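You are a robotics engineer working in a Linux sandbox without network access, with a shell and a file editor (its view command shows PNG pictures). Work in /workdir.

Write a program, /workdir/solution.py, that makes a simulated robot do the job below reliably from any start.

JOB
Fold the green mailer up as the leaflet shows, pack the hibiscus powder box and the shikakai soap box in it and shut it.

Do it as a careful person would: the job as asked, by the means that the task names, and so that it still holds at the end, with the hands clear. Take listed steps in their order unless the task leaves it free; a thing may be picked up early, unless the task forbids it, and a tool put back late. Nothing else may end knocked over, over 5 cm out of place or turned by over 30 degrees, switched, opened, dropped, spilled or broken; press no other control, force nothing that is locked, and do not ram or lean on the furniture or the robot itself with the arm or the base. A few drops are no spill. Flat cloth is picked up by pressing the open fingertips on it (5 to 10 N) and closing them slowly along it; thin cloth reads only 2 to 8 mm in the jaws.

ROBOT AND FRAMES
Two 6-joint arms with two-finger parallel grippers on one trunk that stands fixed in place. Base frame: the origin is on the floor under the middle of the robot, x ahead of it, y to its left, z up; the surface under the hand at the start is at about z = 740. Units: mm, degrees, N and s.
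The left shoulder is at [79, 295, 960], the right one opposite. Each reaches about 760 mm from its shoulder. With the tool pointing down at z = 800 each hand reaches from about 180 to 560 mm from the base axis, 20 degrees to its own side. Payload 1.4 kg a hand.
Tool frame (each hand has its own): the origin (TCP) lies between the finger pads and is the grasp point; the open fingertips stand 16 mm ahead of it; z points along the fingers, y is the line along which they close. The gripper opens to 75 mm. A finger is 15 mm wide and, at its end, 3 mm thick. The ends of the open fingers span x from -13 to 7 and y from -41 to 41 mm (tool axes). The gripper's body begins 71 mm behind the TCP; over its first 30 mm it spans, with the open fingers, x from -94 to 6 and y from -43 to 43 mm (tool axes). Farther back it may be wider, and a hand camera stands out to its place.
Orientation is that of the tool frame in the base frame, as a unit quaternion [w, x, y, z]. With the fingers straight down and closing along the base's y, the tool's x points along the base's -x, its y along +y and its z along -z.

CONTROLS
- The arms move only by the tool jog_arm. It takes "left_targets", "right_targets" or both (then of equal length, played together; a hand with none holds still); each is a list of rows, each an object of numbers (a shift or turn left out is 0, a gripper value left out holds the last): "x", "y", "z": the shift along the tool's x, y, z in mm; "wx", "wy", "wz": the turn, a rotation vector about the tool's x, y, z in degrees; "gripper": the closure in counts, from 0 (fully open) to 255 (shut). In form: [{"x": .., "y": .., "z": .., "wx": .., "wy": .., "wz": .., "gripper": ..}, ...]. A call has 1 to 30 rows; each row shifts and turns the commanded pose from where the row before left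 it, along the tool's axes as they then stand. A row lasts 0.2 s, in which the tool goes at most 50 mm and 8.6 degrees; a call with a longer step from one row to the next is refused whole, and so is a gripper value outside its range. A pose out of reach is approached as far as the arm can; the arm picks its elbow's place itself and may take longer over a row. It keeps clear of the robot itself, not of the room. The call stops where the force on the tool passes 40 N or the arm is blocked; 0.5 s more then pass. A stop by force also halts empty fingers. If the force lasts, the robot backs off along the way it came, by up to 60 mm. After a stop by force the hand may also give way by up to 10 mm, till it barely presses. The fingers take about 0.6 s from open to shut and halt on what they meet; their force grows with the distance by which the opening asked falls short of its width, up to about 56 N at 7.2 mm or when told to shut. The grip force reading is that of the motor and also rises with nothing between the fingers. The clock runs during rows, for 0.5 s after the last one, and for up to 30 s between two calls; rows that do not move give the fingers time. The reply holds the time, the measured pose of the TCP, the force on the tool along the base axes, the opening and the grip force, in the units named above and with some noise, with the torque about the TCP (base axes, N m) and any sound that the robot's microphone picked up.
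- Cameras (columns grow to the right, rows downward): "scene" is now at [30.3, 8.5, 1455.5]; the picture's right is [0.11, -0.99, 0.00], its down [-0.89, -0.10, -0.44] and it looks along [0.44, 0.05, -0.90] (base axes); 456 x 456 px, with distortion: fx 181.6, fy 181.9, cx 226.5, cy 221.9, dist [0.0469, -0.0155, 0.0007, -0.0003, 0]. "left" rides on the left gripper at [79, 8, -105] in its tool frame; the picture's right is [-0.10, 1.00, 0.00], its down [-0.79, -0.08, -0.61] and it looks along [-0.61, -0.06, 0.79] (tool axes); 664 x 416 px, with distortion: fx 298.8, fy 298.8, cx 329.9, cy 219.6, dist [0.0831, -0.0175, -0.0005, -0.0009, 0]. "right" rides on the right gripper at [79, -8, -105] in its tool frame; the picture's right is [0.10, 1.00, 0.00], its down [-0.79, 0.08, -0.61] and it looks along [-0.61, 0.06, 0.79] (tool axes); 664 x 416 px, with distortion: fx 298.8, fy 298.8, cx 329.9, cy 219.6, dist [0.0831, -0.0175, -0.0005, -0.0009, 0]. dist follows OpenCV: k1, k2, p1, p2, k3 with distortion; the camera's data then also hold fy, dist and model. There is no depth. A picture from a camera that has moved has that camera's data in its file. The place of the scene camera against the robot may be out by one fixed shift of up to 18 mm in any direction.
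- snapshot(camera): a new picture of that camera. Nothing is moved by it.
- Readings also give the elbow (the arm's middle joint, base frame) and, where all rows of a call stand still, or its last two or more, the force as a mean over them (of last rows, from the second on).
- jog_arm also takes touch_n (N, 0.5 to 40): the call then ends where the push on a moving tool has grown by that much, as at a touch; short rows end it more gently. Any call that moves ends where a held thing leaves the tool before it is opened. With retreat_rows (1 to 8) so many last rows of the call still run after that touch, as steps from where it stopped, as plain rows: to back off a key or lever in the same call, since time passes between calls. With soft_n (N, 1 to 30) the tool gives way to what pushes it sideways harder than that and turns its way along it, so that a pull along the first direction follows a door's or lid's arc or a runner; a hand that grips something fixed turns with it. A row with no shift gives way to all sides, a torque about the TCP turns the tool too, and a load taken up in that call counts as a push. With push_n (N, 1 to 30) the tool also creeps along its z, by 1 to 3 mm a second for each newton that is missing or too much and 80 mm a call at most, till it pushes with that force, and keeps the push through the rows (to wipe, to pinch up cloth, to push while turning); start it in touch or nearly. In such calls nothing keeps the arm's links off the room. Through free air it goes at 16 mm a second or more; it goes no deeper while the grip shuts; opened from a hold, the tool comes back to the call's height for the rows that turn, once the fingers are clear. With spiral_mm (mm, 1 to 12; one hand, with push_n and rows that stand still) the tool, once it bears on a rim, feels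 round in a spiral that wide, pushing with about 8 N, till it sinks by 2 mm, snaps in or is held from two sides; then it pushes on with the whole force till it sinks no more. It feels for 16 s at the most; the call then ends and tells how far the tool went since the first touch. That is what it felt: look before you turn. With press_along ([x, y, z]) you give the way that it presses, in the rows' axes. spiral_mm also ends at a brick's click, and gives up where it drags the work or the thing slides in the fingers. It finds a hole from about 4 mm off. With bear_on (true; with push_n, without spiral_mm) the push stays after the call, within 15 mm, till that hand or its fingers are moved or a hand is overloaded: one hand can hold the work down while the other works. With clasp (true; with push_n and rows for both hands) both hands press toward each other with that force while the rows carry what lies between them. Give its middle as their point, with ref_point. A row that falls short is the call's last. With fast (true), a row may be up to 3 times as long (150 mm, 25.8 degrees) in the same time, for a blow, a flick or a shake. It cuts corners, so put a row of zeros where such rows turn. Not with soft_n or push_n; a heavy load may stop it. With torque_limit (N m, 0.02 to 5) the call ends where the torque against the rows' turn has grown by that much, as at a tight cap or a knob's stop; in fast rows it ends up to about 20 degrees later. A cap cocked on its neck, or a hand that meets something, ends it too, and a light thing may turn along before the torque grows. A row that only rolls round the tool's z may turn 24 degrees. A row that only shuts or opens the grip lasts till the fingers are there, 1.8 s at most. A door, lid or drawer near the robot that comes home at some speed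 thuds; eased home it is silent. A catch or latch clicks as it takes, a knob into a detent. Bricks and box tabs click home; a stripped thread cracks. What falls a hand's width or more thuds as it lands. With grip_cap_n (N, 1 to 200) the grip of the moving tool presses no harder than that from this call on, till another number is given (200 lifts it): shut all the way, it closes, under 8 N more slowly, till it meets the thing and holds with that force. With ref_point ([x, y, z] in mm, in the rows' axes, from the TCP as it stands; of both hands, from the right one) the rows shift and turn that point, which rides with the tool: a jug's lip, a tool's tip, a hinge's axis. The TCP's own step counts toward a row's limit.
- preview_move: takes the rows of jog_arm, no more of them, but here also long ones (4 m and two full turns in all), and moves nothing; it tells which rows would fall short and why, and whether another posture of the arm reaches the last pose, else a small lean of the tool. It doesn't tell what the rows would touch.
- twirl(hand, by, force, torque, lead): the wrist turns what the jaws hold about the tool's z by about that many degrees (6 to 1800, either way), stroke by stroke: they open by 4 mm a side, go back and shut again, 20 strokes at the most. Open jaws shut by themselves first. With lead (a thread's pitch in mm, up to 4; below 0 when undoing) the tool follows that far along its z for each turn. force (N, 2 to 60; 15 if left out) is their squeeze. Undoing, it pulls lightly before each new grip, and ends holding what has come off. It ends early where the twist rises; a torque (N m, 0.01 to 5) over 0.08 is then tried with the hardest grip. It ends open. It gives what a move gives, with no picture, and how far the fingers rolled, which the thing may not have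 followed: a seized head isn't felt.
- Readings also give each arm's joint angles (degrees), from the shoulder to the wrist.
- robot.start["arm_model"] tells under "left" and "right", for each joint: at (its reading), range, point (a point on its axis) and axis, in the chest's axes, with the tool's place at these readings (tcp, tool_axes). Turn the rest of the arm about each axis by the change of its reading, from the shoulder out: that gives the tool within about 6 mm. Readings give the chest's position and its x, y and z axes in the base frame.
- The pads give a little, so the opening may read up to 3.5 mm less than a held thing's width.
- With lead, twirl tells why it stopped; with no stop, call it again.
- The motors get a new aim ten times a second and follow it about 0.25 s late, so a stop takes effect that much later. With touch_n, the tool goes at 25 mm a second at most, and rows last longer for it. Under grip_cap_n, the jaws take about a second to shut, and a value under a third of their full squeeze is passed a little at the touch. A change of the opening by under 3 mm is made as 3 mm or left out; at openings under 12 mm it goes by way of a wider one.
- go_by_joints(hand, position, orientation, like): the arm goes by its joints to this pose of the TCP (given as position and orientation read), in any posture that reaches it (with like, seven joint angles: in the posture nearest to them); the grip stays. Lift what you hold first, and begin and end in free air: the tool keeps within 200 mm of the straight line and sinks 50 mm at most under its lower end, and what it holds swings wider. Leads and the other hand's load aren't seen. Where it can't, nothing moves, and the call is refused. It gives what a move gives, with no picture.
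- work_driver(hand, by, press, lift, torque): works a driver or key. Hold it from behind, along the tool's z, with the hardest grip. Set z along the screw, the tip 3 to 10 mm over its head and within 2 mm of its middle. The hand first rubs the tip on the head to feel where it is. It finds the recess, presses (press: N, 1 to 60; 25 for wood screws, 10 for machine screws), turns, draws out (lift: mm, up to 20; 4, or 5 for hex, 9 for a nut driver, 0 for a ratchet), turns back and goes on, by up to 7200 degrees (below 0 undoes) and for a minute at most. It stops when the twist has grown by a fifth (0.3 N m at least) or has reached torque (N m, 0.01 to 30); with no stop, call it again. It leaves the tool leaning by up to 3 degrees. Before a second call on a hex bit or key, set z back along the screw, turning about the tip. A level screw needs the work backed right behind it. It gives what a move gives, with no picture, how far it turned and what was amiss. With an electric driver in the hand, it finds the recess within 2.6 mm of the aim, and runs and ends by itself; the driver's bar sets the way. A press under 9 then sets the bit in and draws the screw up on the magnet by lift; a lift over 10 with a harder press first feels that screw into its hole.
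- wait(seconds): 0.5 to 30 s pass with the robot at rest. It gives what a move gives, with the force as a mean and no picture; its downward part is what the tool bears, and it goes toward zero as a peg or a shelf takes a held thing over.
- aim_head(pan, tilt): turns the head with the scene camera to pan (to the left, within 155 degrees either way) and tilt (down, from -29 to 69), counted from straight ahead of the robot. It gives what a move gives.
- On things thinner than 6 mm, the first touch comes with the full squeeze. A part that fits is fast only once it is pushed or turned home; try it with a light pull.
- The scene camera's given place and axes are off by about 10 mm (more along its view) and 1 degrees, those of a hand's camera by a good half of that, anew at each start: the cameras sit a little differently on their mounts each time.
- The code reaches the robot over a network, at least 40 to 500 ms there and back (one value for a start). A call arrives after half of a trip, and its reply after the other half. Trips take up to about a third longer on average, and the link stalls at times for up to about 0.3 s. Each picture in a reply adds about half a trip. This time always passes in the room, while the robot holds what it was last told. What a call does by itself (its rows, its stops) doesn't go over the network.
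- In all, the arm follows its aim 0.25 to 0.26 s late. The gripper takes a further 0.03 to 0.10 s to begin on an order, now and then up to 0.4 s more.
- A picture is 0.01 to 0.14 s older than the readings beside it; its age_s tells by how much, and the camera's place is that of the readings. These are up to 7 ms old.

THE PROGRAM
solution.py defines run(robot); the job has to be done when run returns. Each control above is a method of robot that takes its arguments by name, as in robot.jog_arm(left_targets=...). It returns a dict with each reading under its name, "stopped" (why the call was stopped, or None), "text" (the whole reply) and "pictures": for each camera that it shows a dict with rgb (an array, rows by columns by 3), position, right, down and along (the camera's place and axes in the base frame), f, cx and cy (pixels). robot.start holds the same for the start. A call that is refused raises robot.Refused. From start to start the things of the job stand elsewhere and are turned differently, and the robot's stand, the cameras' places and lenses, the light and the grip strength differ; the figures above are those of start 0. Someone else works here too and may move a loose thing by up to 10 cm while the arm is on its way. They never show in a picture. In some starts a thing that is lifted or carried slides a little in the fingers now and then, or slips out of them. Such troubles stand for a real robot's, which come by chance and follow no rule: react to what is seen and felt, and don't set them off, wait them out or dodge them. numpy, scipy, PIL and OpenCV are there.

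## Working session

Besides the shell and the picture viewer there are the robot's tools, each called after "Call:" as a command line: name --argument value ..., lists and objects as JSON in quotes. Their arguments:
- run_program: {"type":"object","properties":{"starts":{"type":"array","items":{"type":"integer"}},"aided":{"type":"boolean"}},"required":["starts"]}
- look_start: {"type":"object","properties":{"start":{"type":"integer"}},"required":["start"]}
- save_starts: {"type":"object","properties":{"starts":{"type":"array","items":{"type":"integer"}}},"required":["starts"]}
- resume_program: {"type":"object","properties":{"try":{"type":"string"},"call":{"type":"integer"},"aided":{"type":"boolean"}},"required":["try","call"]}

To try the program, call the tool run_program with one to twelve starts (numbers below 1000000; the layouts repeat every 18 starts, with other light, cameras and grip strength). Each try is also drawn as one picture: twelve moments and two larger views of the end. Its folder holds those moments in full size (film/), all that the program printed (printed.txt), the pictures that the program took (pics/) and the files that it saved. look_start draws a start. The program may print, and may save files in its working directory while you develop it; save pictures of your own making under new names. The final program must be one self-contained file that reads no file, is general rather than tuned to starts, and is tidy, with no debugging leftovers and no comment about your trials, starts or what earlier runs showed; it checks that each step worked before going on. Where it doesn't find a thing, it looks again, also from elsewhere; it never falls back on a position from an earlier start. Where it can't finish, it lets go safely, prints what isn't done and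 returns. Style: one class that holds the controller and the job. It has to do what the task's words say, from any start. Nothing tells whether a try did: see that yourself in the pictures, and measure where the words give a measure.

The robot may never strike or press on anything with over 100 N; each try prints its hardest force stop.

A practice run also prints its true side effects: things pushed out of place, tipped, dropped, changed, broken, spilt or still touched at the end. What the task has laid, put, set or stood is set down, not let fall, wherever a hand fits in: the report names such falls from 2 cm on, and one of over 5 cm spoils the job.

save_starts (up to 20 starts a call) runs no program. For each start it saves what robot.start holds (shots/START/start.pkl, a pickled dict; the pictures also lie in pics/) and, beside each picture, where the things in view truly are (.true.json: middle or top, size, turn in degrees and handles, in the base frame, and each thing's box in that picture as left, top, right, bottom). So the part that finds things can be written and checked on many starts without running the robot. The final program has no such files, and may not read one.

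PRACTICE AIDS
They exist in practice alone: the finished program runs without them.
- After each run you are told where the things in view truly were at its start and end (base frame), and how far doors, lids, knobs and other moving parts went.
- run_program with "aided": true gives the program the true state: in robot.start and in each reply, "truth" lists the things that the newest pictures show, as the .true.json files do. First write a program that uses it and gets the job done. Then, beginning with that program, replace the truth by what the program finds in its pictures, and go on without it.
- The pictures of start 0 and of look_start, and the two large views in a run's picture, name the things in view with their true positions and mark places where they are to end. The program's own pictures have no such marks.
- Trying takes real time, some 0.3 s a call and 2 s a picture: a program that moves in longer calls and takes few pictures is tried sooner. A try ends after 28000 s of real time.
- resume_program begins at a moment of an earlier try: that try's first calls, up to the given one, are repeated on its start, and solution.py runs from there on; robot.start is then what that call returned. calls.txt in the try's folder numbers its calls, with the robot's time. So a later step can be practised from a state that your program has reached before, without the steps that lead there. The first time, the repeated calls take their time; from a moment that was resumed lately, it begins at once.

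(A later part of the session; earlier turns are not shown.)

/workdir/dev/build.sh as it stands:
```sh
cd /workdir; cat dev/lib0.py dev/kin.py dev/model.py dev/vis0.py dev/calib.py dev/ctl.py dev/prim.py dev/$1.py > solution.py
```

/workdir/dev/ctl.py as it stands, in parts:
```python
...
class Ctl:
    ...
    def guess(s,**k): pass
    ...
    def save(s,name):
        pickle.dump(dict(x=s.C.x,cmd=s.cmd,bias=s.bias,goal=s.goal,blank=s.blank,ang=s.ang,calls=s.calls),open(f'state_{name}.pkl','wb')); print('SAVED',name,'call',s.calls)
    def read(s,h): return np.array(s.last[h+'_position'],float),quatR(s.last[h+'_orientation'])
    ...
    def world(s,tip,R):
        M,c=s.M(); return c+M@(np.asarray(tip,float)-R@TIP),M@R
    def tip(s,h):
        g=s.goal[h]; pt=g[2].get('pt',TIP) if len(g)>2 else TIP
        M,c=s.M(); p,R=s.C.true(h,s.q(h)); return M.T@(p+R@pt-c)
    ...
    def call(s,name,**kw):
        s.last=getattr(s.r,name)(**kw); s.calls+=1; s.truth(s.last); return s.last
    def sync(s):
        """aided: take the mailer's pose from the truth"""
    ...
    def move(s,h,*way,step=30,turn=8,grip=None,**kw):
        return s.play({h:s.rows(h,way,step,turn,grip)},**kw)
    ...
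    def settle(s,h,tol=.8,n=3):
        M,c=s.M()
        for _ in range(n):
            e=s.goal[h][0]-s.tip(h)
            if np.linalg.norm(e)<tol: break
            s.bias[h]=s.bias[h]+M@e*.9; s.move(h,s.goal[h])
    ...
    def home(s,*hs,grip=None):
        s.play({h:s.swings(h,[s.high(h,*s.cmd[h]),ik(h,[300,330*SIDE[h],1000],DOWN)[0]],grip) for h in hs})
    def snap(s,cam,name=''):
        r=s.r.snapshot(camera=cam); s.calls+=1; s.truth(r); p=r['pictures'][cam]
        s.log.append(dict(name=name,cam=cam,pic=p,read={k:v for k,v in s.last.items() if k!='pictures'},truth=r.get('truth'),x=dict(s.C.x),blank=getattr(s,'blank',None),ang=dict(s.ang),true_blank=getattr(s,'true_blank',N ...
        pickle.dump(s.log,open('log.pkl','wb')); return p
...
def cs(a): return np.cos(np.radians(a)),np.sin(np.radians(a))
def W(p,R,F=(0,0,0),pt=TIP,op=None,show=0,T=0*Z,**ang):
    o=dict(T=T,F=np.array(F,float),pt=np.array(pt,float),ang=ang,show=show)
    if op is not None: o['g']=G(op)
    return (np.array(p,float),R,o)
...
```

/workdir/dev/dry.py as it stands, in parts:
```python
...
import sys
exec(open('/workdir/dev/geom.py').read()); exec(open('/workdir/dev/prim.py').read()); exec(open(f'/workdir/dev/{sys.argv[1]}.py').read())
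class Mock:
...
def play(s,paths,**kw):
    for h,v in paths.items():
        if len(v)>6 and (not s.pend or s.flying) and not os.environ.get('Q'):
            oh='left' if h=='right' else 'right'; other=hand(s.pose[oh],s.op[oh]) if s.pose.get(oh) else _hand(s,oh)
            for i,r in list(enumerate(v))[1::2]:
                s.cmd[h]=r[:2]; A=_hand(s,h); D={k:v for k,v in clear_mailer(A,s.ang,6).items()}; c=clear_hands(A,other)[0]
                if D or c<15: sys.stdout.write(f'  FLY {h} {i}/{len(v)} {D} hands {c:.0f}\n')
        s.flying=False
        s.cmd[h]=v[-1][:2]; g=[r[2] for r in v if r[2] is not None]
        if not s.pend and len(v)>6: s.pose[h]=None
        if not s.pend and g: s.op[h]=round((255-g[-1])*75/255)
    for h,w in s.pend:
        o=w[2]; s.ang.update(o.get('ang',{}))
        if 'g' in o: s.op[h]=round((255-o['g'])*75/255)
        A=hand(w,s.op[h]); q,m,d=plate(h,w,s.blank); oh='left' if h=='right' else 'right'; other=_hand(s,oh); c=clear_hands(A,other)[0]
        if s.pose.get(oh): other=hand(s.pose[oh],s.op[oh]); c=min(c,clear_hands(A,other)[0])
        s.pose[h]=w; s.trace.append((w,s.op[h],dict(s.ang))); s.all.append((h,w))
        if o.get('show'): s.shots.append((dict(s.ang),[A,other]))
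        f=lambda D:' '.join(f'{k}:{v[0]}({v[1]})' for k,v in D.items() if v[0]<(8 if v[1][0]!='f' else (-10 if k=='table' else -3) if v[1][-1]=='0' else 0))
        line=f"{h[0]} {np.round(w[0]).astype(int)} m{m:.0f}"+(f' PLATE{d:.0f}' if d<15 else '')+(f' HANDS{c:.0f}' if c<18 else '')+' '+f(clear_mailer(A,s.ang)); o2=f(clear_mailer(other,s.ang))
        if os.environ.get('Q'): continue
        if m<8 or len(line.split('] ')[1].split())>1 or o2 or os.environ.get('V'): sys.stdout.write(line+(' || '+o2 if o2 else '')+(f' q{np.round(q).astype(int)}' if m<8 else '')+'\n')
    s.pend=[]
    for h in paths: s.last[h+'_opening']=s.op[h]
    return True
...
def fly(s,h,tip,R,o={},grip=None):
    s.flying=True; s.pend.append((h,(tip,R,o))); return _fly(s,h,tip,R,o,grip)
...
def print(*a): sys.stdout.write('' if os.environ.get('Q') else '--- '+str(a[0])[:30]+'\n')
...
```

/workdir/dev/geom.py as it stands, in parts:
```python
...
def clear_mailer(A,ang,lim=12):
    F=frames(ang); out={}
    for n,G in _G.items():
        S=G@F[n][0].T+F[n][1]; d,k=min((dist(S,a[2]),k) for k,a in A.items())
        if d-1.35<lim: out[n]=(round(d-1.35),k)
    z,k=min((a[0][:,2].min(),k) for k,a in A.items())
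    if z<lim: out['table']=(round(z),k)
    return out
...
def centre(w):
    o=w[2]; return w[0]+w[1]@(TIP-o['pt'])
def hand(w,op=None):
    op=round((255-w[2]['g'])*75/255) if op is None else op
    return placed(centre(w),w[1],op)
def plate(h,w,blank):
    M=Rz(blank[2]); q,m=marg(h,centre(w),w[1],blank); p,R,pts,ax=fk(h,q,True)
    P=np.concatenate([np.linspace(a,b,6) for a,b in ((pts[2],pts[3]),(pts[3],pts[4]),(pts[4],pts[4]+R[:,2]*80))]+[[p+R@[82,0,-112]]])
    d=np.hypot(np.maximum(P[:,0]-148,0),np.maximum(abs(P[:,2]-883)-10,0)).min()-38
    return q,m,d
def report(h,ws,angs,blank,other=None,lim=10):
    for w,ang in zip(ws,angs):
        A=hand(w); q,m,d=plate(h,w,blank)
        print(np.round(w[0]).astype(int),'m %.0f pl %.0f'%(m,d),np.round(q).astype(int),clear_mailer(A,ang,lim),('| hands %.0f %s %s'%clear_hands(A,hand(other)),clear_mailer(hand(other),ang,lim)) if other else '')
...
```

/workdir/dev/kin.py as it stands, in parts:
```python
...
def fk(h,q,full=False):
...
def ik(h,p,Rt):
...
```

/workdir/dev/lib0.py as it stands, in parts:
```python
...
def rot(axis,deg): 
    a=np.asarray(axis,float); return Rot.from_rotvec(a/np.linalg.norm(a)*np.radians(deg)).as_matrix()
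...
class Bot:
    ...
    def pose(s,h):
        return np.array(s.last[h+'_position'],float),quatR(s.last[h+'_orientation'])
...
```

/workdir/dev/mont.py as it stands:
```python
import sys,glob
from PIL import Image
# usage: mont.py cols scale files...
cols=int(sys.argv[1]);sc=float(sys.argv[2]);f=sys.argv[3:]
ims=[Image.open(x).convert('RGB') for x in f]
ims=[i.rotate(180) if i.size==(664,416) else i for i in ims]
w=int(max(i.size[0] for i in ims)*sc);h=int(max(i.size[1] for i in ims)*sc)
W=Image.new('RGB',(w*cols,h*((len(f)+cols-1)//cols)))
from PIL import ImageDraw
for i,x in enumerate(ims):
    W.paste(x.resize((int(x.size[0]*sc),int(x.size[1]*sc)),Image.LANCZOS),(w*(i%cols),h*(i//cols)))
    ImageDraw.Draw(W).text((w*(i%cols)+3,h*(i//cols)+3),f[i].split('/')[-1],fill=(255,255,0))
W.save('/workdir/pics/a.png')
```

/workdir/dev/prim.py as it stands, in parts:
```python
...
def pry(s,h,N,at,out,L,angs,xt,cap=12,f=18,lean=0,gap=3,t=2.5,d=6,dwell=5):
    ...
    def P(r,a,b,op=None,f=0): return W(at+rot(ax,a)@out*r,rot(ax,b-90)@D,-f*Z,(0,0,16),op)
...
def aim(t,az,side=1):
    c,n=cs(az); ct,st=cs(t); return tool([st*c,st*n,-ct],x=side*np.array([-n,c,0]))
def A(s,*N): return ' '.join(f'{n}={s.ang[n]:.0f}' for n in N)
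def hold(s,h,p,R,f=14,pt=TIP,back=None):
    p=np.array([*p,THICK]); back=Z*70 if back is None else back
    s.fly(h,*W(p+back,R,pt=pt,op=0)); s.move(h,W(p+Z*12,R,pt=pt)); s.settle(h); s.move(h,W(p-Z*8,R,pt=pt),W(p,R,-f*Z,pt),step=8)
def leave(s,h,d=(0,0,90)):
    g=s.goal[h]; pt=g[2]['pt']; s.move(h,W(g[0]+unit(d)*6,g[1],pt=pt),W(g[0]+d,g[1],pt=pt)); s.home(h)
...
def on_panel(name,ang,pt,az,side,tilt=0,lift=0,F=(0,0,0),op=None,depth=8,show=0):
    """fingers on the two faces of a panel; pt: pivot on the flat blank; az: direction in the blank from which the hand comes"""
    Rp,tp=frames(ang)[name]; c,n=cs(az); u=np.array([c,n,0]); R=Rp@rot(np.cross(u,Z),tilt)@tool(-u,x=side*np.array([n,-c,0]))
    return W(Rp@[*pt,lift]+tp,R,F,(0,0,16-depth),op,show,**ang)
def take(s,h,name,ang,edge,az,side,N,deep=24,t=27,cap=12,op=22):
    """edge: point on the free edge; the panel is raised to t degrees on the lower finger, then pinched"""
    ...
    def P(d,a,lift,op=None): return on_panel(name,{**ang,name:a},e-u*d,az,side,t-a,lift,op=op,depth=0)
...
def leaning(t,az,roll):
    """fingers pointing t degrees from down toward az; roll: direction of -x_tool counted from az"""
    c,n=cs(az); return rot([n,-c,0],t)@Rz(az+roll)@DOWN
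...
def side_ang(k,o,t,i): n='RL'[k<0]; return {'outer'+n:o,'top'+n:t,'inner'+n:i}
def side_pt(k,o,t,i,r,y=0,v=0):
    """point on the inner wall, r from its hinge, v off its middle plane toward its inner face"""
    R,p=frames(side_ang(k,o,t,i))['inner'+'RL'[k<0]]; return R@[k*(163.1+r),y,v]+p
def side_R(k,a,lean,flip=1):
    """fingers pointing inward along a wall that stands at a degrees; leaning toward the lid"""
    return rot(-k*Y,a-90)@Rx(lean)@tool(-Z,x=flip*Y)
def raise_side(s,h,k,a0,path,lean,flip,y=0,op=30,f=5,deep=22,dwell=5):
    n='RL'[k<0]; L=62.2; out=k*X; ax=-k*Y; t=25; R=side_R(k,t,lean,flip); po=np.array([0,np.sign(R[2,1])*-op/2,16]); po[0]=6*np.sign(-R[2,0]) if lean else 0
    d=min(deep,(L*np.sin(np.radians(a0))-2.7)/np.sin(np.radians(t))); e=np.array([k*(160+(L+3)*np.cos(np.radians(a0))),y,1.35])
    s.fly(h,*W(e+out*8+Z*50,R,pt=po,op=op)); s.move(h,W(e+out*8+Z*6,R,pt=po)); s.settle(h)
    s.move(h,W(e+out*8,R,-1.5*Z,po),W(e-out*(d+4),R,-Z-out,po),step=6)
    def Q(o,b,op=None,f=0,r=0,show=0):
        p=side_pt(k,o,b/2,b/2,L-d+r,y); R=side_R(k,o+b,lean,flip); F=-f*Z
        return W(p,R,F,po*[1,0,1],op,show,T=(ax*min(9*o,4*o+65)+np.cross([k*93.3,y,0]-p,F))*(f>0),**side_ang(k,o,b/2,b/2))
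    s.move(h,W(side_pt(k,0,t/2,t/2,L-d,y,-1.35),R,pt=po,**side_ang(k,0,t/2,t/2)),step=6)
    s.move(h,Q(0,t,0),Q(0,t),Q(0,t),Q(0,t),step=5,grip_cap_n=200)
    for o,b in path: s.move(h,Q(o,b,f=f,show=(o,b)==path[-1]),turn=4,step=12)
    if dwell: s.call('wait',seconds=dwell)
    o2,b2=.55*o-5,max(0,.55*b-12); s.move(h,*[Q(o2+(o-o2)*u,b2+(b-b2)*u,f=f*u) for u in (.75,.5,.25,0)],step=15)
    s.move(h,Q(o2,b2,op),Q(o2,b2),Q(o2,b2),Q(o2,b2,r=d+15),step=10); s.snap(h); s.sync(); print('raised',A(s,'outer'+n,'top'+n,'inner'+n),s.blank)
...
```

Call:
resume_program --try "033_start13" --call 52 --aided true

```text
start 13: the program crashed; ended at 141 s after 29 calls; force stops 0; side effects: none; picture: runs/051_start13/film.png
truly, at the start (base frame, mm): green mailer middle [409.0, -35.0, 741.0], turned -80.0 degrees; hibiscus powder box middle [502.0, 205.0, 749.0], turned 17.0 degrees; green mailer inside top [413.0, -35.0, 743.0], turned -80.0 degrees; shikakai soap box middle [372.0, 252.0, 749.0], turned -177.0 degrees; green mailer left inner wall middle [376.0, 156.0, 741.0], turned to 0.0 degrees (shut 90.0, open 0.0); green mailer left wall top middle [382.0, 122.0, 741.0], turned to 0.0 degrees (shut 90.0, open 0.0); green mailer left outer wall middle [388.0, 88.0, 741.0], turned to -0.0 degrees (shut 90.0, open 0.0); green mailer left front ear middle [304.0, 63.0, 741.0], turned to -0.0 degrees (shut 90.0, open 0.0); folded uniform shorts middle [378.0, -617.0, 763.0], turned -90.0 degrees; green mailer left back ear middle [475.0, 93.0, 741.0], turned to 0.0 degrees (shut 90.0, open 0.0); folded uniform shorts middle [366.0, -627.0, 747.0], turned -91.0 degrees; green mailer right inner wall middle [442.0, -227.0, 741.0], turned to 0.0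 degrees (shut 90.0, open 0.0); green mailer left lid wing middle [563.0, 98.0, 741.0], turned to 0.0 degrees (shut 90.0, open 0.0); green mailer front wall middle [323.0, -50.0, 741.0], turned to 0.0 degrees (shut 90.0, open 0.0); green mailer right front ear middle [343.0, -163.0, 741.0], turned to -0.0 degrees (shut 90.0, open 0.0); green mailer right wall top middle [436.0, -193.0, 741.0], turned to 0.0 degrees (shut 90.0, open 0.0)
truly, at the end (base frame, mm): green mailer middle [381.0, -8.0, 742.0], turned -90.0 degrees; hibiscus powder box middle [504.0, 212.0, 749.0], turned 12.0 degrees; green mailer inside top [385.0, -8.0, 743.0], turned -90.0 degrees; shikakai soap box middle [382.0, 286.0, 749.0], turned 179.0 degrees; green mailer right inner wall middle [381.0, -188.0, 767.0], turned to 55.7 degrees (shut 90.0, open 0.0); green mailer right wall top middle [381.0, -167.0, 742.0], turned to 0.6 degrees (shut 90.0, open 0.0); green mailer right outer wall middle [381.0, -133.0, 742.0], turned to -0.2 degrees (shut 90.0, open 0.0); green mailer right front ear middle [294.0, -123.0, 742.0], turned to -0.0 degrees (shut 90.0, open 0.0); green mailer right back ear middle [468.0, -123.0, 742.0], turned to 0.1 degrees (shut 90.0, open 0.0); green mailer right lid wing middle [556.0, -113.0, 742.0], turned to 0.4 degrees (shut 90.0, open 0.0); green mailer front wall middle [293.0, -8.0, 742.0], turned to 0.0 degrees (shut 90.0, open 0.0); green mailer back wall middle [469.0, -8.0, 742.0], turned to -0.2 degrees (shut 90.0, open 0.0); green mailer lid middle [556.0, -8.0, 742.0], turned to 0.2 degrees (shut 90.0, open 0.0); green mailer left inner wall middle [381.0, 186.0, 744.0], turned to 1.1 degrees (shut 90.0, open 0.0); green mailer left wall top middle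 [381.0, 152.0, 743.0], turned to 1.2 degrees (shut 90.0, open 0.0); green mailer left front ear middle [295.0, 107.0, 742.0], turned to 0.9 degrees (shut 90.0, open 0.0)
truly, parts that move: green mailer left inner wall turns from 90 (shut) to 0 (open) degrees: 0 at the start, 0 to 1.1 on the way, 1.1 at the end; green mailer left wall top turns from 90 (shut) to 0 (open) degrees: 0 at the start, -0.1 to 1.3 on the way, 1.2 at the end; green mailer left outer wall turns from 90 (shut) to 0 (open) degrees: -0 at the start, -0 to 2.9 on the way, 2.6 at the end; green mailer left front ear turns from 90 (shut) to 0 (open) degrees: -0 at the start, -0 to 0.9 on the way, 0.9 at the end; green mailer left back ear turns from 90 (shut) to 0 (open) degrees: 0 at the start, 0 to 1.7 on the way, 1.7 at the end; green mailer right inner wall turns from 90 (shut) to 0 (open) degrees: 0 at the start, 0 to 109.5 on the way, 55.7 at the end; green mailer left lid wing turns from 90 (shut) to 0 (open) degrees: 0 at the start, 0 to 0 on the way, 0 at the end; green mailer front wall turns from 90 (shut) to 0 (open) degrees: 0 at the start, 0 to 0.1 on the way, 0 at the end
('innerR', 'topR', 'outerR') [0 0 -0 g0 o65.9,-2.6 i1.0,-0.1] [0 -0 -0 g11 o63.1,-2.4 i3.0,-0.1] [14 1 -0 g9 o60.8,12.7 i2.5,0.1] [24 1 -0 g16 o56.3,22.1 i3.0,0.6] [32 1 -0 g15 o51.8,29.3 i1.9,0.6] rest [9.8, -0.8, 0.1]
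raised outerR=-0 topR=1 innerR=56 [381.3  -7.9 -90.1]
Traceback (most recent call last):
  File "solution.py", line 557, in run
    assert s.ang['outerR']>20; s.home(h); s.save('raised'); s.mark()
           ^^^^^^^^^^^^^^^^^^
AssertionError
```

```bash
cd /workdir; tail -19 runs/051_start13/trace.txt | cut -c1-150; python3 dev/mont.py 4 0.7 runs/051_start13/film/0[5-9]*.png runs/051_start13/film/1*.png runs/051_start13/pics/*right.png
```

```text
61 r* g167,0,3 e-3,0,-3 F3,-1,18 op57.5/15 mv1,0,1,-0,0 innerR=32
62 r* g167,0,3 e4,-0,1 F1,-0,19 op73.9/0 mv1,0,1,-0,0 innerR=10 topR=-1
63 r* g161,0,48 e0,-2,-4 F0,-1,-2 op75.0/0 mv1,0,1,-0,0 
64 r* g232,0,51 e1,-1,-0 F-2,-1,3 op30.2/0 mv0,0,1,-0,0 
65 r* g232,0,7 e-0,-0,1 F1,-2,3 op30.2/0 mv0,0,1,-0,0 
66 r* g232,0,7 e-1,-1,-0 F-1,-2,2 op30.2/0 mv0,0,1,-0,0 
67 r* g232,0,7 e1,2,-1 F-0,-2,2 op30.2/0 mv0,0,1,-0,0 
68 r* g232,0,7 e0,0,-1 F0,0,-1 op30.2/0 mv0,0,1,-0,0 
69 r* g204,0,1 e2,2,2 F2,-0,2 op30.0/0 mv-1,0,1,-0,0 topR=0
70 r* g205,0,21 e1,-1,-2 F0,-0,-3 op30.2/0 mv-2,-1,3,-0,1 innerR=12 topR=1 outerR=3
71 r* g204,0,22 e-1,-0,2 F-0,-0,1 op2.1/54 mv-3,-1,1,-0,0 innerR=18 topR=5
72 r* g197,0,43 e7,-1,-12 F0,1,2 op2.1/54 mv5,-1,0,-1,0 innerR=30 topR=10 outerR=0
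73 r* g177,0,72 e14,-13,-18 F1,3,-3 op2.1/54 mv10,-14,3,-1,2 innerR=44 topR=14 outerR=8 back=2
74 r* g149,0,93 e18,-21,-18 F1,-3,-1 op2.1/53 mv4,-29,9,-0,4 innerR=62 outerR=12 outerL=1 bearL=1 lid=1
75 r* g115,0,103 e10,-15,-13 F3,-3,0 op2.1/54 mv-18,-25,17,1,6 innerR=82 outerL=2
76 r* g84,0,102 e2,-8,-16 F4,-1,-0 op2.1/54 mv-44,-14,19,-0,7 innerR=99
77 r* g69,0,99 e-0,-6,-18 F5,-2,1 op2.1/54 mv-57,-9,18,-0,7 innerR=108 topR=12 back=1
79 r* g170,0,85 e1,-1,-2 F-2,-0,1 op2.1/54 mv-14,-4,20,-0,7 innerR=51 innerL=1 topR=0 outerR=3 topL=1 back=0
80 r* g186,0,112 e0,-1,-3 F-1,1,-4 op30.0/0 mv-13,-5,1,-0,0 innerR=56 outerR=0
```

View /workdir/pics/a.png

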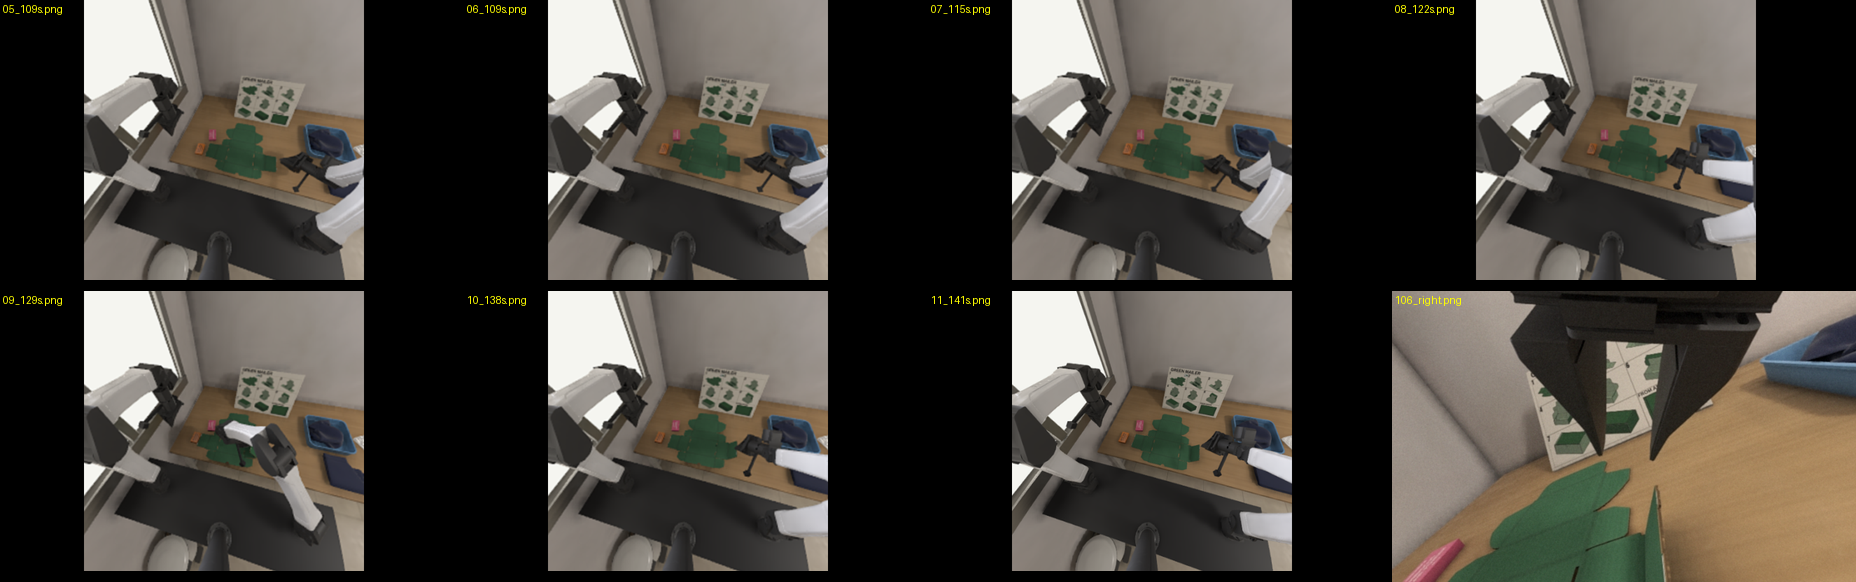

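```bash
cd /workdir; python3 - <<'E'
p='dev/prim.py'; t=open(p).read()
i=t.index("def raise_side")
t=t[:i]+'''def raise_side(s,h,k,a0,path,lean,flip,y=0,op=30,deep=22,dwell=5):
    n='RL'[k<0]; L=62.2; out=k*X; ax=-k*Y; t=25; R=side_R(k,t,lean,flip); po=np.array([0,np.sign(R[2,1])*-op/2,16]); po[0]=6*np.sign(-R[2,0]) if lean else 0
    d=min(deep,(L*np.sin(np.radians(a0))-2.7)/np.sin(np.radians(t))); e=np.array([k*(163.1+L*np.cos(np.radians(a0))),y,1.35])
    s.fly(h,*W(e+out*8+Z*50,R,pt=po,op=op)); s.move(h,W(e+out*8+Z*6,R,pt=po)); s.settle(h)
    s.move(h,W(e+out*8,R,-1.5*Z,po),W(e-out*(d+2),R,-Z-out,po),step=6)
    def Q(o,t,i,op=None,f=0,r=0,show=0):
        return W(side_pt(k,o,t,i,L-d+r,y),side_R(k,o+t+i,lean,flip),f*rot(ax,o+t+i)@Z,po*[1,0,1],op,show,**side_ang(k,o,t,i))
    s.move(h,W(side_pt(k,0,0,t,L-d,y,-1.35),R,pt=po,**side_ang(k,0,0,t)),step=6)
    s.move(h,Q(0,3,22,0),Q(0,3,22),Q(0,3,22),Q(0,3,22),step=5,grip_cap_n=200)
    for a in path: s.move(h,Q(*a,f=1.5,show=a==path[-1]),turn=4,step=12)
    if dwell: s.call('wait',seconds=dwell)
    a=np.array(path[-1]); b=np.maximum(.55*a-5,0); s.move(h,*[Q(*(b+(a-b)*u),f=u) for u in (.75,.5,.25,0)],step=15)
    s.move(h,Q(*b,op),Q(*b),Q(*b),Q(*b,r=d+15),step=10); s.snap(h); s.guess(**side_ang(k,*b)); print('raised',A(s,'outer'+n,'top'+n,'inner'+n),s.true_blank)
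def roll_way(k,a3,a,op,lean,flip,r=36,y=0,F=None,show=0,gap=0):
    R=side_R(k,a,lean,flip); po=np.array([6*np.sign(-R[2,0]),np.sign(R[:,1]@(-k*X))*(op/2+1),16]); p=side_pt(k,*a3,r,y,-1.35-gap)
    return W(p,R,(0,0,0) if F is None else (k*F[0],0,F[1]),po,op,show,**side_ang(k,*a3))
def roll_side(s,h,k,lean,flip,y=0,r=36):
    n='RL'[k<0]; N=('outer'+n,'top'+n,'inner'+n); a0=[s.ang[n] for n in N]
    Q=lambda *a,**kw:roll_way(k,*a[:3],lean,flip,y=y,r=r,**kw)
    def st(t): print(t,A(s,*N),'e',s.tip(h)-s.goal[h][0],'op',s.last[h+'_opening'],s.last[h+'_gripper_force'],s.true_blank)
    w=Q(a0,28,20,gap=22); s.fly(h,w[0]+Z*40+k*X*25,*w[1:]); s.move(h,w); s.settle(h); s.move(h,Q(a0,28,20),step=8)
    s.move(h,Q(((a0[0]+90)/2,a0[1]+5,a0[2]+8),45,40,F=(-1,0)),Q((90,a0[1]+10,a0[2]+12),60,60,F=(-2,-1),show=1),step=10,turn=5); st('up')
    s.move(h,Q((90,40,30),75,75,F=(-2,-3)),Q((90,60,30),88,75,F=(-1,-4),show=1),step=10,turn=5); st('level')
    def D(t,i,f): return Q((90,t,i),90,96.5-abs(side_pt(k,90,t,i,r,0,-2.35)[0]),F=f,show=i==45)
    s.move(h,D(75,30,(-1,-4)),D(90,30,(-1,-4)),D(90,45,(-1,-4)),step=6); st('half')
    s.move(h,D(90,60,(-1,-3)),D(90,70,(-1,-3)),step=4); st('low')
    R=side_R(k,90,lean,flip); P=lambda op,f,z=28:W([k*89.9,y,z],R,-f*Z,[6*np.sign(-R[2,0]),0,16],op,T=-k*Y*150)
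    s.move(h,P(18,4),P(18,4),P(18,4)); st('18'); s.move(h,P(13,4),P(13,4),P(13,4)); st('13'); s.move(h,P(0,4),P(0,4),P(0,4)); st('shut')
    s.move(h,P(0,15),P(0,15),P(0,15)); st('press'); s.move(h,P(30,0),P(30,0),P(30,0)); st('open'); s.move(h,P(30,0,110))
'''
open(p,'w').write(t)
E
cat > dev/e29.py <<'E'
def run(robot):
    s=Ctl(robot,('033_start13','nominal')); h='right'; N=('innerR','topR','outerR')
    pry(s,h,N,(163.1,0),X,62.2,(15,25,33),-Y,lean=0,dwell=0,d=0); s.guess(innerR=12); assert s.ang['innerR']+s.ang['topR']>4
    hold(s,"left",(-62,0),leaning(25,0,0),20); s.sync()
    raise_side(s,h,1,s.ang['innerR']+s.ang['topR'],((12,5,20),(30,5,20),(50,5,20),(70,5,20),(90,8,22)),30,-1)
    assert s.ang['outerR']>20; s.save('raised')
    roll_side(s,h,1,28,-1)
    s.home(h); leave(s,'left'); s.snap('scene'); s.sync(); s.save('rolled')
E
cd dev; python3 dry.py e29; cd ..; sh dev/build.sh e29
```

```text
--- ('innerR', 'topR', 'outerR')
r [ 72   0 106] m36 HANDS17 
--- raised
--- up
--- level
r [52  0 58] m56 HANDS18 
--- half
--- low
--- 18
--- 13
r [90  0 28] m52 outerR:-5(f-1_1) topR:-5(f+1_1) innerR:-5(f+1_1)
r [90  0 28] m52 outerR:-5(f-1_1) topR:-5(f+1_1) innerR:-5(f+1_1)
r [90  0 28] m52 outerR:-5(f-1_1) topR:-5(f+1_1) innerR:-5(f+1_1)
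--- shut
r [90  0 28] m52 outerR:-5(f-1_1) topR:-5(f+1_1) innerR:-5(f+1_1)
r [90  0 28] m52 outerR:-5(f-1_1) topR:-5(f+1_1) innerR:-5(f+1_1)
r [90  0 28] m52 outerR:-5(f-1_1) topR:-5(f+1_1) innerR:-5(f+1_1)
--- press
--- open
```

Call:
resume_program --try "033_start13" --call 52 --aided true

```text
start 13: the program ran to its end; ended at 179 s after 52 calls; force stops 0; side effects: none; picture: runs/052_start13/film.png
truly, at the start (base frame, mm): green mailer middle [409.0, -35.0, 741.0], turned -80.0 degrees; hibiscus powder box middle [502.0, 205.0, 749.0], turned 17.0 degrees; green mailer inside top [413.0, -35.0, 743.0], turned -80.0 degrees; shikakai soap box middle [372.0, 252.0, 749.0], turned -177.0 degrees; green mailer left inner wall middle [376.0, 156.0, 741.0], turned to 0.0 degrees (shut 90.0, open 0.0); green mailer left wall top middle [382.0, 122.0, 741.0], turned to 0.0 degrees (shut 90.0, open 0.0); green mailer left outer wall middle [388.0, 88.0, 741.0], turned to -0.0 degrees (shut 90.0, open 0.0); green mailer left front ear middle [304.0, 63.0, 741.0], turned to -0.0 degrees (shut 90.0, open 0.0); folded uniform shorts middle [378.0, -617.0, 763.0], turned -90.0 degrees; green mailer left back ear middle [475.0, 93.0, 741.0], turned to 0.0 degrees (shut 90.0, open 0.0); folded uniform shorts middle [366.0, -627.0, 747.0], turned -91.0 degrees; green mailer right inner wall middle [442.0, -227.0, 741.0], turned to 0.0 degrees (shut 90.0, open 0.0); green mailer left lid wing middle [563.0, 98.0, 741.0], turned to 0.0 degrees (shut 90.0, open 0.0); green mailer front wall middle [323.0, -50.0, 741.0], turned to 0.0 degrees (shut 90.0, open 0.0); green mailer right front ear middle [343.0, -163.0, 741.0], turned to -0.0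 degrees (shut 90.0, open 0.0); green mailer right wall top middle [436.0, -193.0, 741.0], turned to 0.0 degrees (shut 90.0, open 0.0)
truly, at the end (base frame, mm): green mailer middle [386.0, -22.0, 741.0], turned -90.0 degrees; hibiscus powder box middle [502.0, 205.0, 749.0], turned 17.0 degrees; green mailer inside top [390.0, -22.0, 743.0], turned -90.0 degrees; shikakai soap box middle [372.0, 252.0, 749.0], turned -177.0 degrees; green mailer right inner wall middle [387.0, -138.0, 839.0], turned to 12.2 degrees (shut 90.0, open 0.0); green mailer right wall top middle [387.0, -135.0, 805.0], turned to 1.0 degrees (shut 90.0, open 0.0); green mailer left inner wall middle [386.0, 172.0, 742.0], turned to 0.1 degrees (shut 90.0, open 0.0); green mailer right outer wall middle [387.0, -124.0, 772.0], turned to 73.0 degrees (shut 90.0, open 0.0); green mailer right front ear middle [300.0, -137.0, 742.0], turned to 0.0 degrees (shut 90.0, open 0.0); green mailer left wall top middle [386.0, 138.0, 742.0], turned to -0.1 degrees (shut 90.0, open 0.0); green mailer left front ear middle [299.0, 93.0, 742.0], turned to 1.3 degrees (shut 90.0, open 0.0); green mailer left outer wall middle [386.0, 103.0, 742.0], turned to 0.3 degrees (shut 90.0, open 0.0); folded uniform shorts middle [378.0, -617.0, 763.0], turned -90.0 degrees; green mailer right back ear middle [474.0, -136.0, 742.0], turned to 0.3 degrees (shut 90.0, open 0.0); folded uniform shorts middle [366.0, -627.0, 747.0], turned -91.0 degrees; green mailer left back ear middle [473.0, 94.0, 742.0], turned to 1.3 degrees (shut 90.0, open 0.0)
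truly, parts that move: green mailer left inner wall turns from 90 (shut) to 0 (open) degrees: 0 at the start, 0 to 0.1 on the way, 0.1 at the end; green mailer left wall top turns from 90 (shut) to 0 (open) degrees: 0 at the start, -0.1 to 0 on the way, -0.1 at the end; green mailer left outer wall turns from 90 (shut) to 0 (open) degrees: -0 at the start, -0 to 2.2 on the way, 0.3 at the end; green mailer left front ear turns from 90 (shut) to 0 (open) degrees: -0 at the start, -0 to 1.6 on the way, 1.3 at the end; green mailer left back ear turns from 90 (shut) to 0 (open) degrees: 0 at the start, 0 to 1.7 on the way, 1.3 at the end; green mailer right inner wall turns from 90 (shut) to 0 (open) degrees: 0 at the start, 0 to 31.8 on the way, 12.2 at the end; green mailer left lid wing turns from 90 (shut) to 0 (open) degrees: 0 at the start, 0 to 1.3 on the way, 1.3 at the end; green mailer front wall turns from 90 (shut) to 0 (open) degrees: 0 at the start, 0 to 0.1 on the way, 0.1 at the end
('innerR', 'topR', 'outerR') [0 0 -0 g0 o66.0,-2.6 i0.9,-0.3] [0 -0 -0 g12 o63.4,-2.6 i2.9,-0.3] [14 1 -0 g10 o61.0,13.4 i2.6,0.5] [24 1 -0 g9 o56.8,23.0 i1.7,0.4] [32 1 -0 g15 o51.6,29.3 i2.2,1.0] rest [9.1, -1.5, 0.0]
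   >> 80 right hand out of reach, approached as far as the arm can: row 7 (row 7: the arm would mee
   >> 82 the right forearm leant on something, up to 9 N
raised outerR=42 topR=-2 innerR=9 (386.0, -22.0, 741.0, -90.0, 0)
SAVED raised call 84
up outerR=96 topR=3 innerR=15 e [-1.2 -3.5  3.7] op 60.1 0.0 (386.0, -22.0, 741.0, -90.0, 0)
level outerR=121 topR=4 innerR=16 e [ 0.3 -6.5  1.2] op 75.0 0.1 (386.0, -22.0, 741.0, -90.0, 0)
half outerR=138 topR=1 innerR=13 e [-7.5 -7.9  4.2] op 37.0 0.6 (386.0, -22.0, 741.0, -90.0, 0)
low outerR=136 topR=1 innerR=13 e [-7.6 -5.9  3.4] op 25.0 0.1 (386.0, -22.0, 741.0, -90.0, 0)
18 outerR=122 topR=0 innerR=12 e [ 3.8 -9.1 -1.4] op 18.1 0.1 (386.0, -22.0, 741.0, -90.0, 0)
13 outerR=115 topR=0 innerR=12 e [ 4.7 -9.9 -1.6] op 12.8 0.1 (386.0, -22.0, 741.0, -90.0, 0)
shut outerR=106 topR=2 innerR=13 e [  5.2 -10.3  -1.9] op 0.0 41.8 (386.0, -22.0, 741.0, -90.0, 0)
press outerR=103 topR=2 innerR=13 e [ 26.  -47.  -28.7] op 0.0 40.8 (386.0, -22.0, 741.0, -90.0, 0)
open outerR=110 topR=1 innerR=13 e [ 16.5 -14.7  -7.5] op 29.8 0.1 (386.0, -22.0, 741.0, -90.0, 0)
SAVED rolled call 104
```

```bash
cd /workdir; grep -n -i -E "meet|leant" runs/052_start13/calls.txt | cut -c1-600; sed -n 1,3p runs/052_start13/calls.txt | cut -c1-300; grep -E "^(7[6-9]|8[0-4]) " runs/052_start13/trace.txt | cut -c1-190; python3 dev/mont.py 4 0.8 runs/052_start13/film/0[4-9]*.png runs/052_start13/film/1*.png
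```

```text
1 1.2 s jog_arm
2 5.3 s jog_arm
3 5.5 s snapshot
76 l g-62,0,3 e-4,1,-0 F-0,-0,22 op0.0/42 r* g201,0,46 e-3,2,0 F-1,2,-4 op2.1/54 mv0,0,0,-0,0 innerR=17 outerR=15
77 l g-62,0,3 e-4,1,-0 F0,0,22 op0.0/42 r* g182,0,77 e-3,2,-2 F-0,2,-2 op2.1/54 mv0,0,0,-0,0 topR=5 outerR=32
78 l g-62,0,3 e-4,1,-0 F-0,0,22 op0.0/42 r* g150,0,103 e-2,2,-4 F2,0,-1 op2.1/54 mv0,0,0,-0,0 innerR=18 outerR=51
79 l g-62,0,3 e-4,1,-0 F1,0,23 op0.0/42 r* g112,0,116 e-4,2,-3 F1,-2,-3 op2.1/54 mv0,0,0,-0,0 innerR=16 topR=4 outerR=75
80 l g-62,0,3 e-2,0,1 F-1,-1,24 op0.0/41 r* g68,0,114 e5,2,2 F8,-6,-3 op2.1/54 mv0,0,3,-0,2 innerR=17 outerR=90 outerL=2 fearL=2 bearL=2
82 l g-62,0,3 e-2,0,-0 F-2,-3,23 op0.0/42 r* g174,0,89 e3,2,-7 F-2,-0,1 op2.1/54 mv1,0,0,-0,0 innerR=8 topR=-2 outerR=42 outerL=1
83 l g-62,0,3 e-2,0,-0 F-2,-1,21 op0.0/41 r* g191,0,111 e3,0,-12 F-1,1,-1 op30.0/0 mv1,0,0,-0,0 
```

View /workdir/pics/a.png

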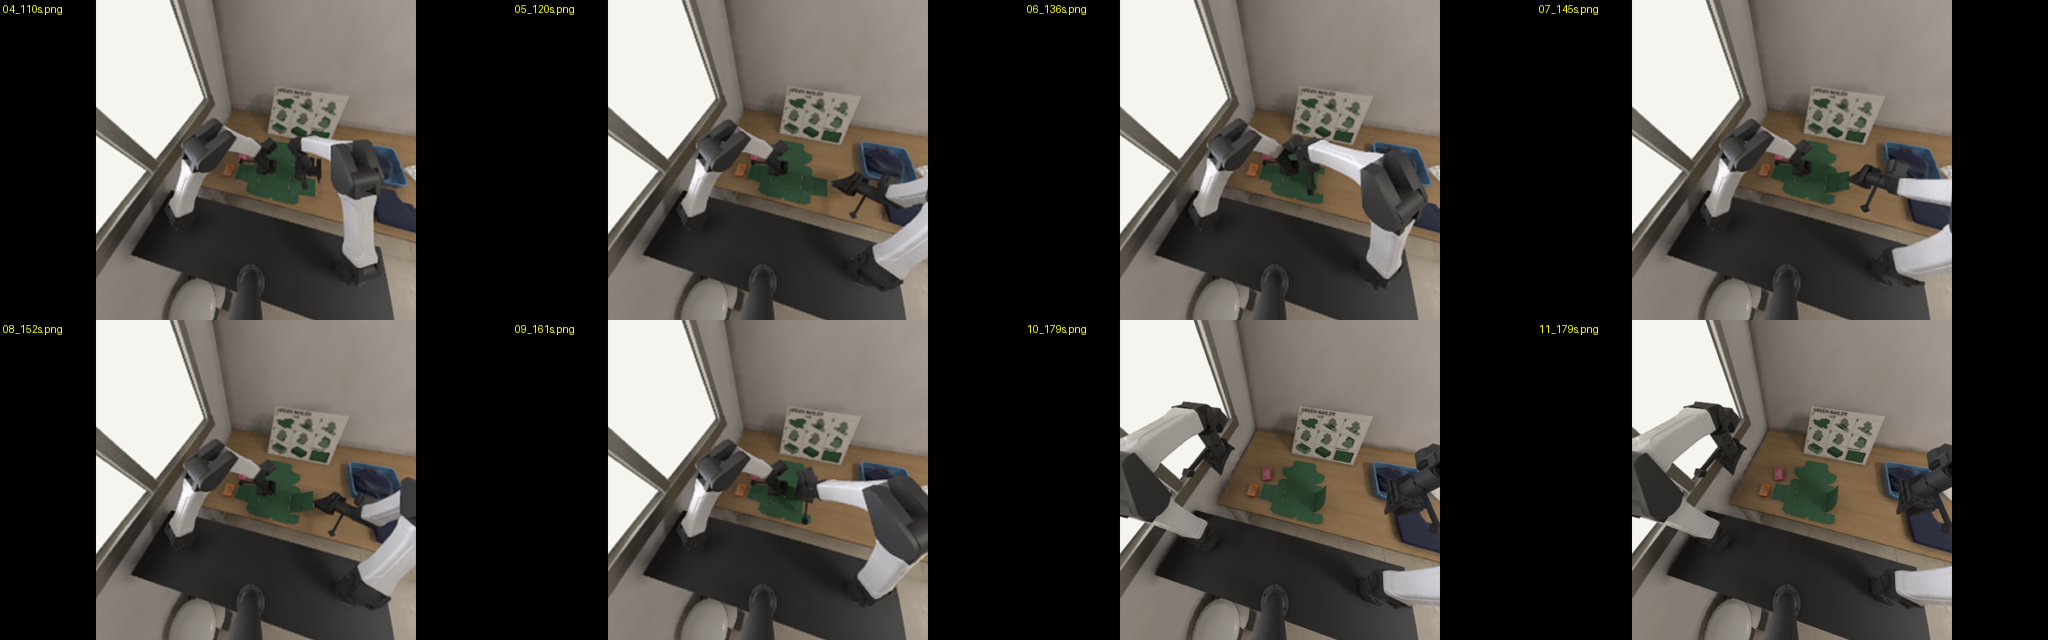

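```bash
cd /workdir/dev; cat > t1.py <<'E'
exec(open('geom.py').read()); exec(open('prim.py').read())
for blank in ((386,-20,-90),(440,0,-90),(420,-20,-75)):
  print(blank)
  for th in (105,120,135,150,160):
    o=[]
    for w in (-10,10):
      for az in (-20,0,15,30,45):
        p=on_panel('wingR',dict(back=th,wingR=w),(118,178),az,1,op=3); q,m,d=plate('right',p,blank); z=min(a[0][:,2].min() for a in hand(p).values())
        o.append('%4d%s'%(m,'p' if d<15 else 't' if z<6 else ' '))
      o.append('|')
    print(th,''.join(o))
E
python3 t1.py
```

```text
(386, -20, -90)
105  -74t -60   -2   19   30 | -93t -32t  17   33   40 |
120  -55t -58   -1   21   32 | -74t -64t  15   16   19 |
135  -37t -55    0   19   14 | -59t -89t -27p  -7p   3 |
150  -19t -52t   0    5    1p| -47t-108t -60t -55p -50p|
160   -7t -51t   0  -24p -41p| -39t-117t -73t -70p -69p|
(440, 0, -90)
105  -95t -59    6   23   31 | -75t -15t  19   35   51 |
120  -74t -56    7   24   33 | -92t -40t  20   29   32 |
135  -53t -53    8   24   27 | -78t -61t -13t   6   16 |
150  -32t -51t   8   18   14 | -65t -78t -42t -32t -24p|
160  -18t -49t   7   -4  -14p| -58t -86t -55t -50t -46p|
(420, -20, -75)
105  -95t -67  -34   -7    8 | -97t -65t   9   25   35 |
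120  -85t -43  -42  -10    7 | -83t -59t   2   22   35 |
135  -72t -33  -52  -14    6 | -72t -52t -10t  18   24 |
150  -48t -22t -60  -16    7 | -63t -46t -50t   0t  -5 |
160  -37t -14t -52  -16    7 | -59t -43t -60t -33t -34t|
```

```bash
cd /workdir/dev; python3 - <<'E'
p='geom.py'; t=open(p).read()
t=t.replace("def report(","""def capsules(h,p,R):
    q=ik(h,p,R)[0]; _,_,pts,ax=fk(h,q,True)
    return np.concatenate([np.linspace(a,b,n) for a,b,n in ((pts[2],pts[3],10),(pts[3],pts[4],4),(pts[4],pts[4]+R[:,2]*60,3))])
def report(""")
open(p,'w').write(t)
p='dry.py'; t=open(p).read()
t=t.replace("        s.pose[h]=w; s.trace","        arms=np.linalg.norm(capsules(h,*s.world(centre(w),w[1]))[:,None]-capsules(oh,*s.cmd[oh]),axis=2).min()\n        s.pose[h]=w; s.trace")
t=t.replace("+' '+f(clear_mailer(A,s.ang)); o2","+(f' ARMS{arms:.0f}' if arms<130 else '')+' '+f(clear_mailer(A,s.ang)); o2")
open(p,'w').write(t)
E
python3 dry.py e29 | head -5
cat > e28.py <<'E'
def run(robot):
    s=Ctl(robot,('033_start13','wing')); h='right'; N=('back','lid','wingR','bearR','bearL')
    def say(t): print(t,s.tip(h)-s.goal[h][0],A(s,*N),s.true_blank,s.last[h+'_opening'],s.last[h+'_gripper_force'])
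    hold(s,'left',(-40,-20),aim(35,90),14); s.sync()
    pt=take(s,h,'wingR',{'wingR':s.ang['wingR']},(136,178),-25,1,N[:3],cap=10)
    def P(a,w,b,f=0,op=None,d=0):
        p=on_panel('wingR',dict(back=a,wingR=w),pt+d*np.array(cs(b)),b,1,show=a in(60,160),op=op,F=-f*Z)
        return (p[0],on_panel('wingR',dict(back=min(a,130+(a-130)*.4),wingR=w),pt,b,1)[1],p[2])
    for ks in (((15,27,-22),(30,25,-10)),((45,22,3),(60,18,15)),((75,12,25),(90,5,28)),((105,0,28,1),(120,-5,26,3))):
        s.move(h,*[P(*k) for k in ks],step=14,turn=6); say(ks[-1][0])
    leave(s,'left',(-10,-40,60)); say('alone')
    for ks in (((135,-10,24,4),(145,-10,22,4)),((155,-10,22,4),),((165,-10,22,4),)):
        s.move(h,*[P(*k) for k in ks],step=10,turn=6); say(ks[-1][0])
    s.snap('scene'); s.call('wait',seconds=30); say('held')
    s.move(h,P(145,-10,22,3),P(120,-5,26,2),P(100,0,28),P(88,0,28),step=14); s.move(h,P(88,0,28,0,40),P(88,0,28,0,40),P(88,0,28,0,40,70),grip_cap_n=200)
    s.home(h); s.snap('scene'); s.sync(); say('rest'); s.save('back')
E
python3 dry.py e28; cd ..; sh dev/build.sh e28
```

```text
--- ('innerR', 'topR', 'outerR')
r [ 72   0 106] m36 HANDS17 ARMS115 
--- raised
--- up
--- level
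--- take
--- 30
--- 60
--- 90
--- 120
  FLY left 3/16 {'tuck': (-4, 'f+1_0')} hands 90
--- alone
r [121 -45  81] m11 wingR:-5(f+1_0)
--- 145
r [121 -57  62] m11 wingR:-4(f+1_0)
--- 155
r [121 -66  41] m10 wingR:-4(f+1_0) table:0(cam)
--- 165
--- held
r [121 -45  81] m11 wingR:-5(f+1_0)
--- rest
```

```bash
cd /workdir/dev; sed -i 's/leave(s,.left.,(-10,-40,60))/leave(s,"left",(-130,-50,50))/; s/((165,-10,22,4),)/((162,-12,25,4),)/' e28.py; python3 dry.py e28 | grep -v '^---'; cd ..; sh dev/build.sh e28
```

```text
r [121 -45  81] m11 wingR:-5(f+1_0)
r [121 -57  62] m11 wingR:-4(f+1_0)
r [121 -63  49] m10 wingR:-4(f+1_0)
r [121 -45  81] m11 wingR:-5(f+1_0)
```

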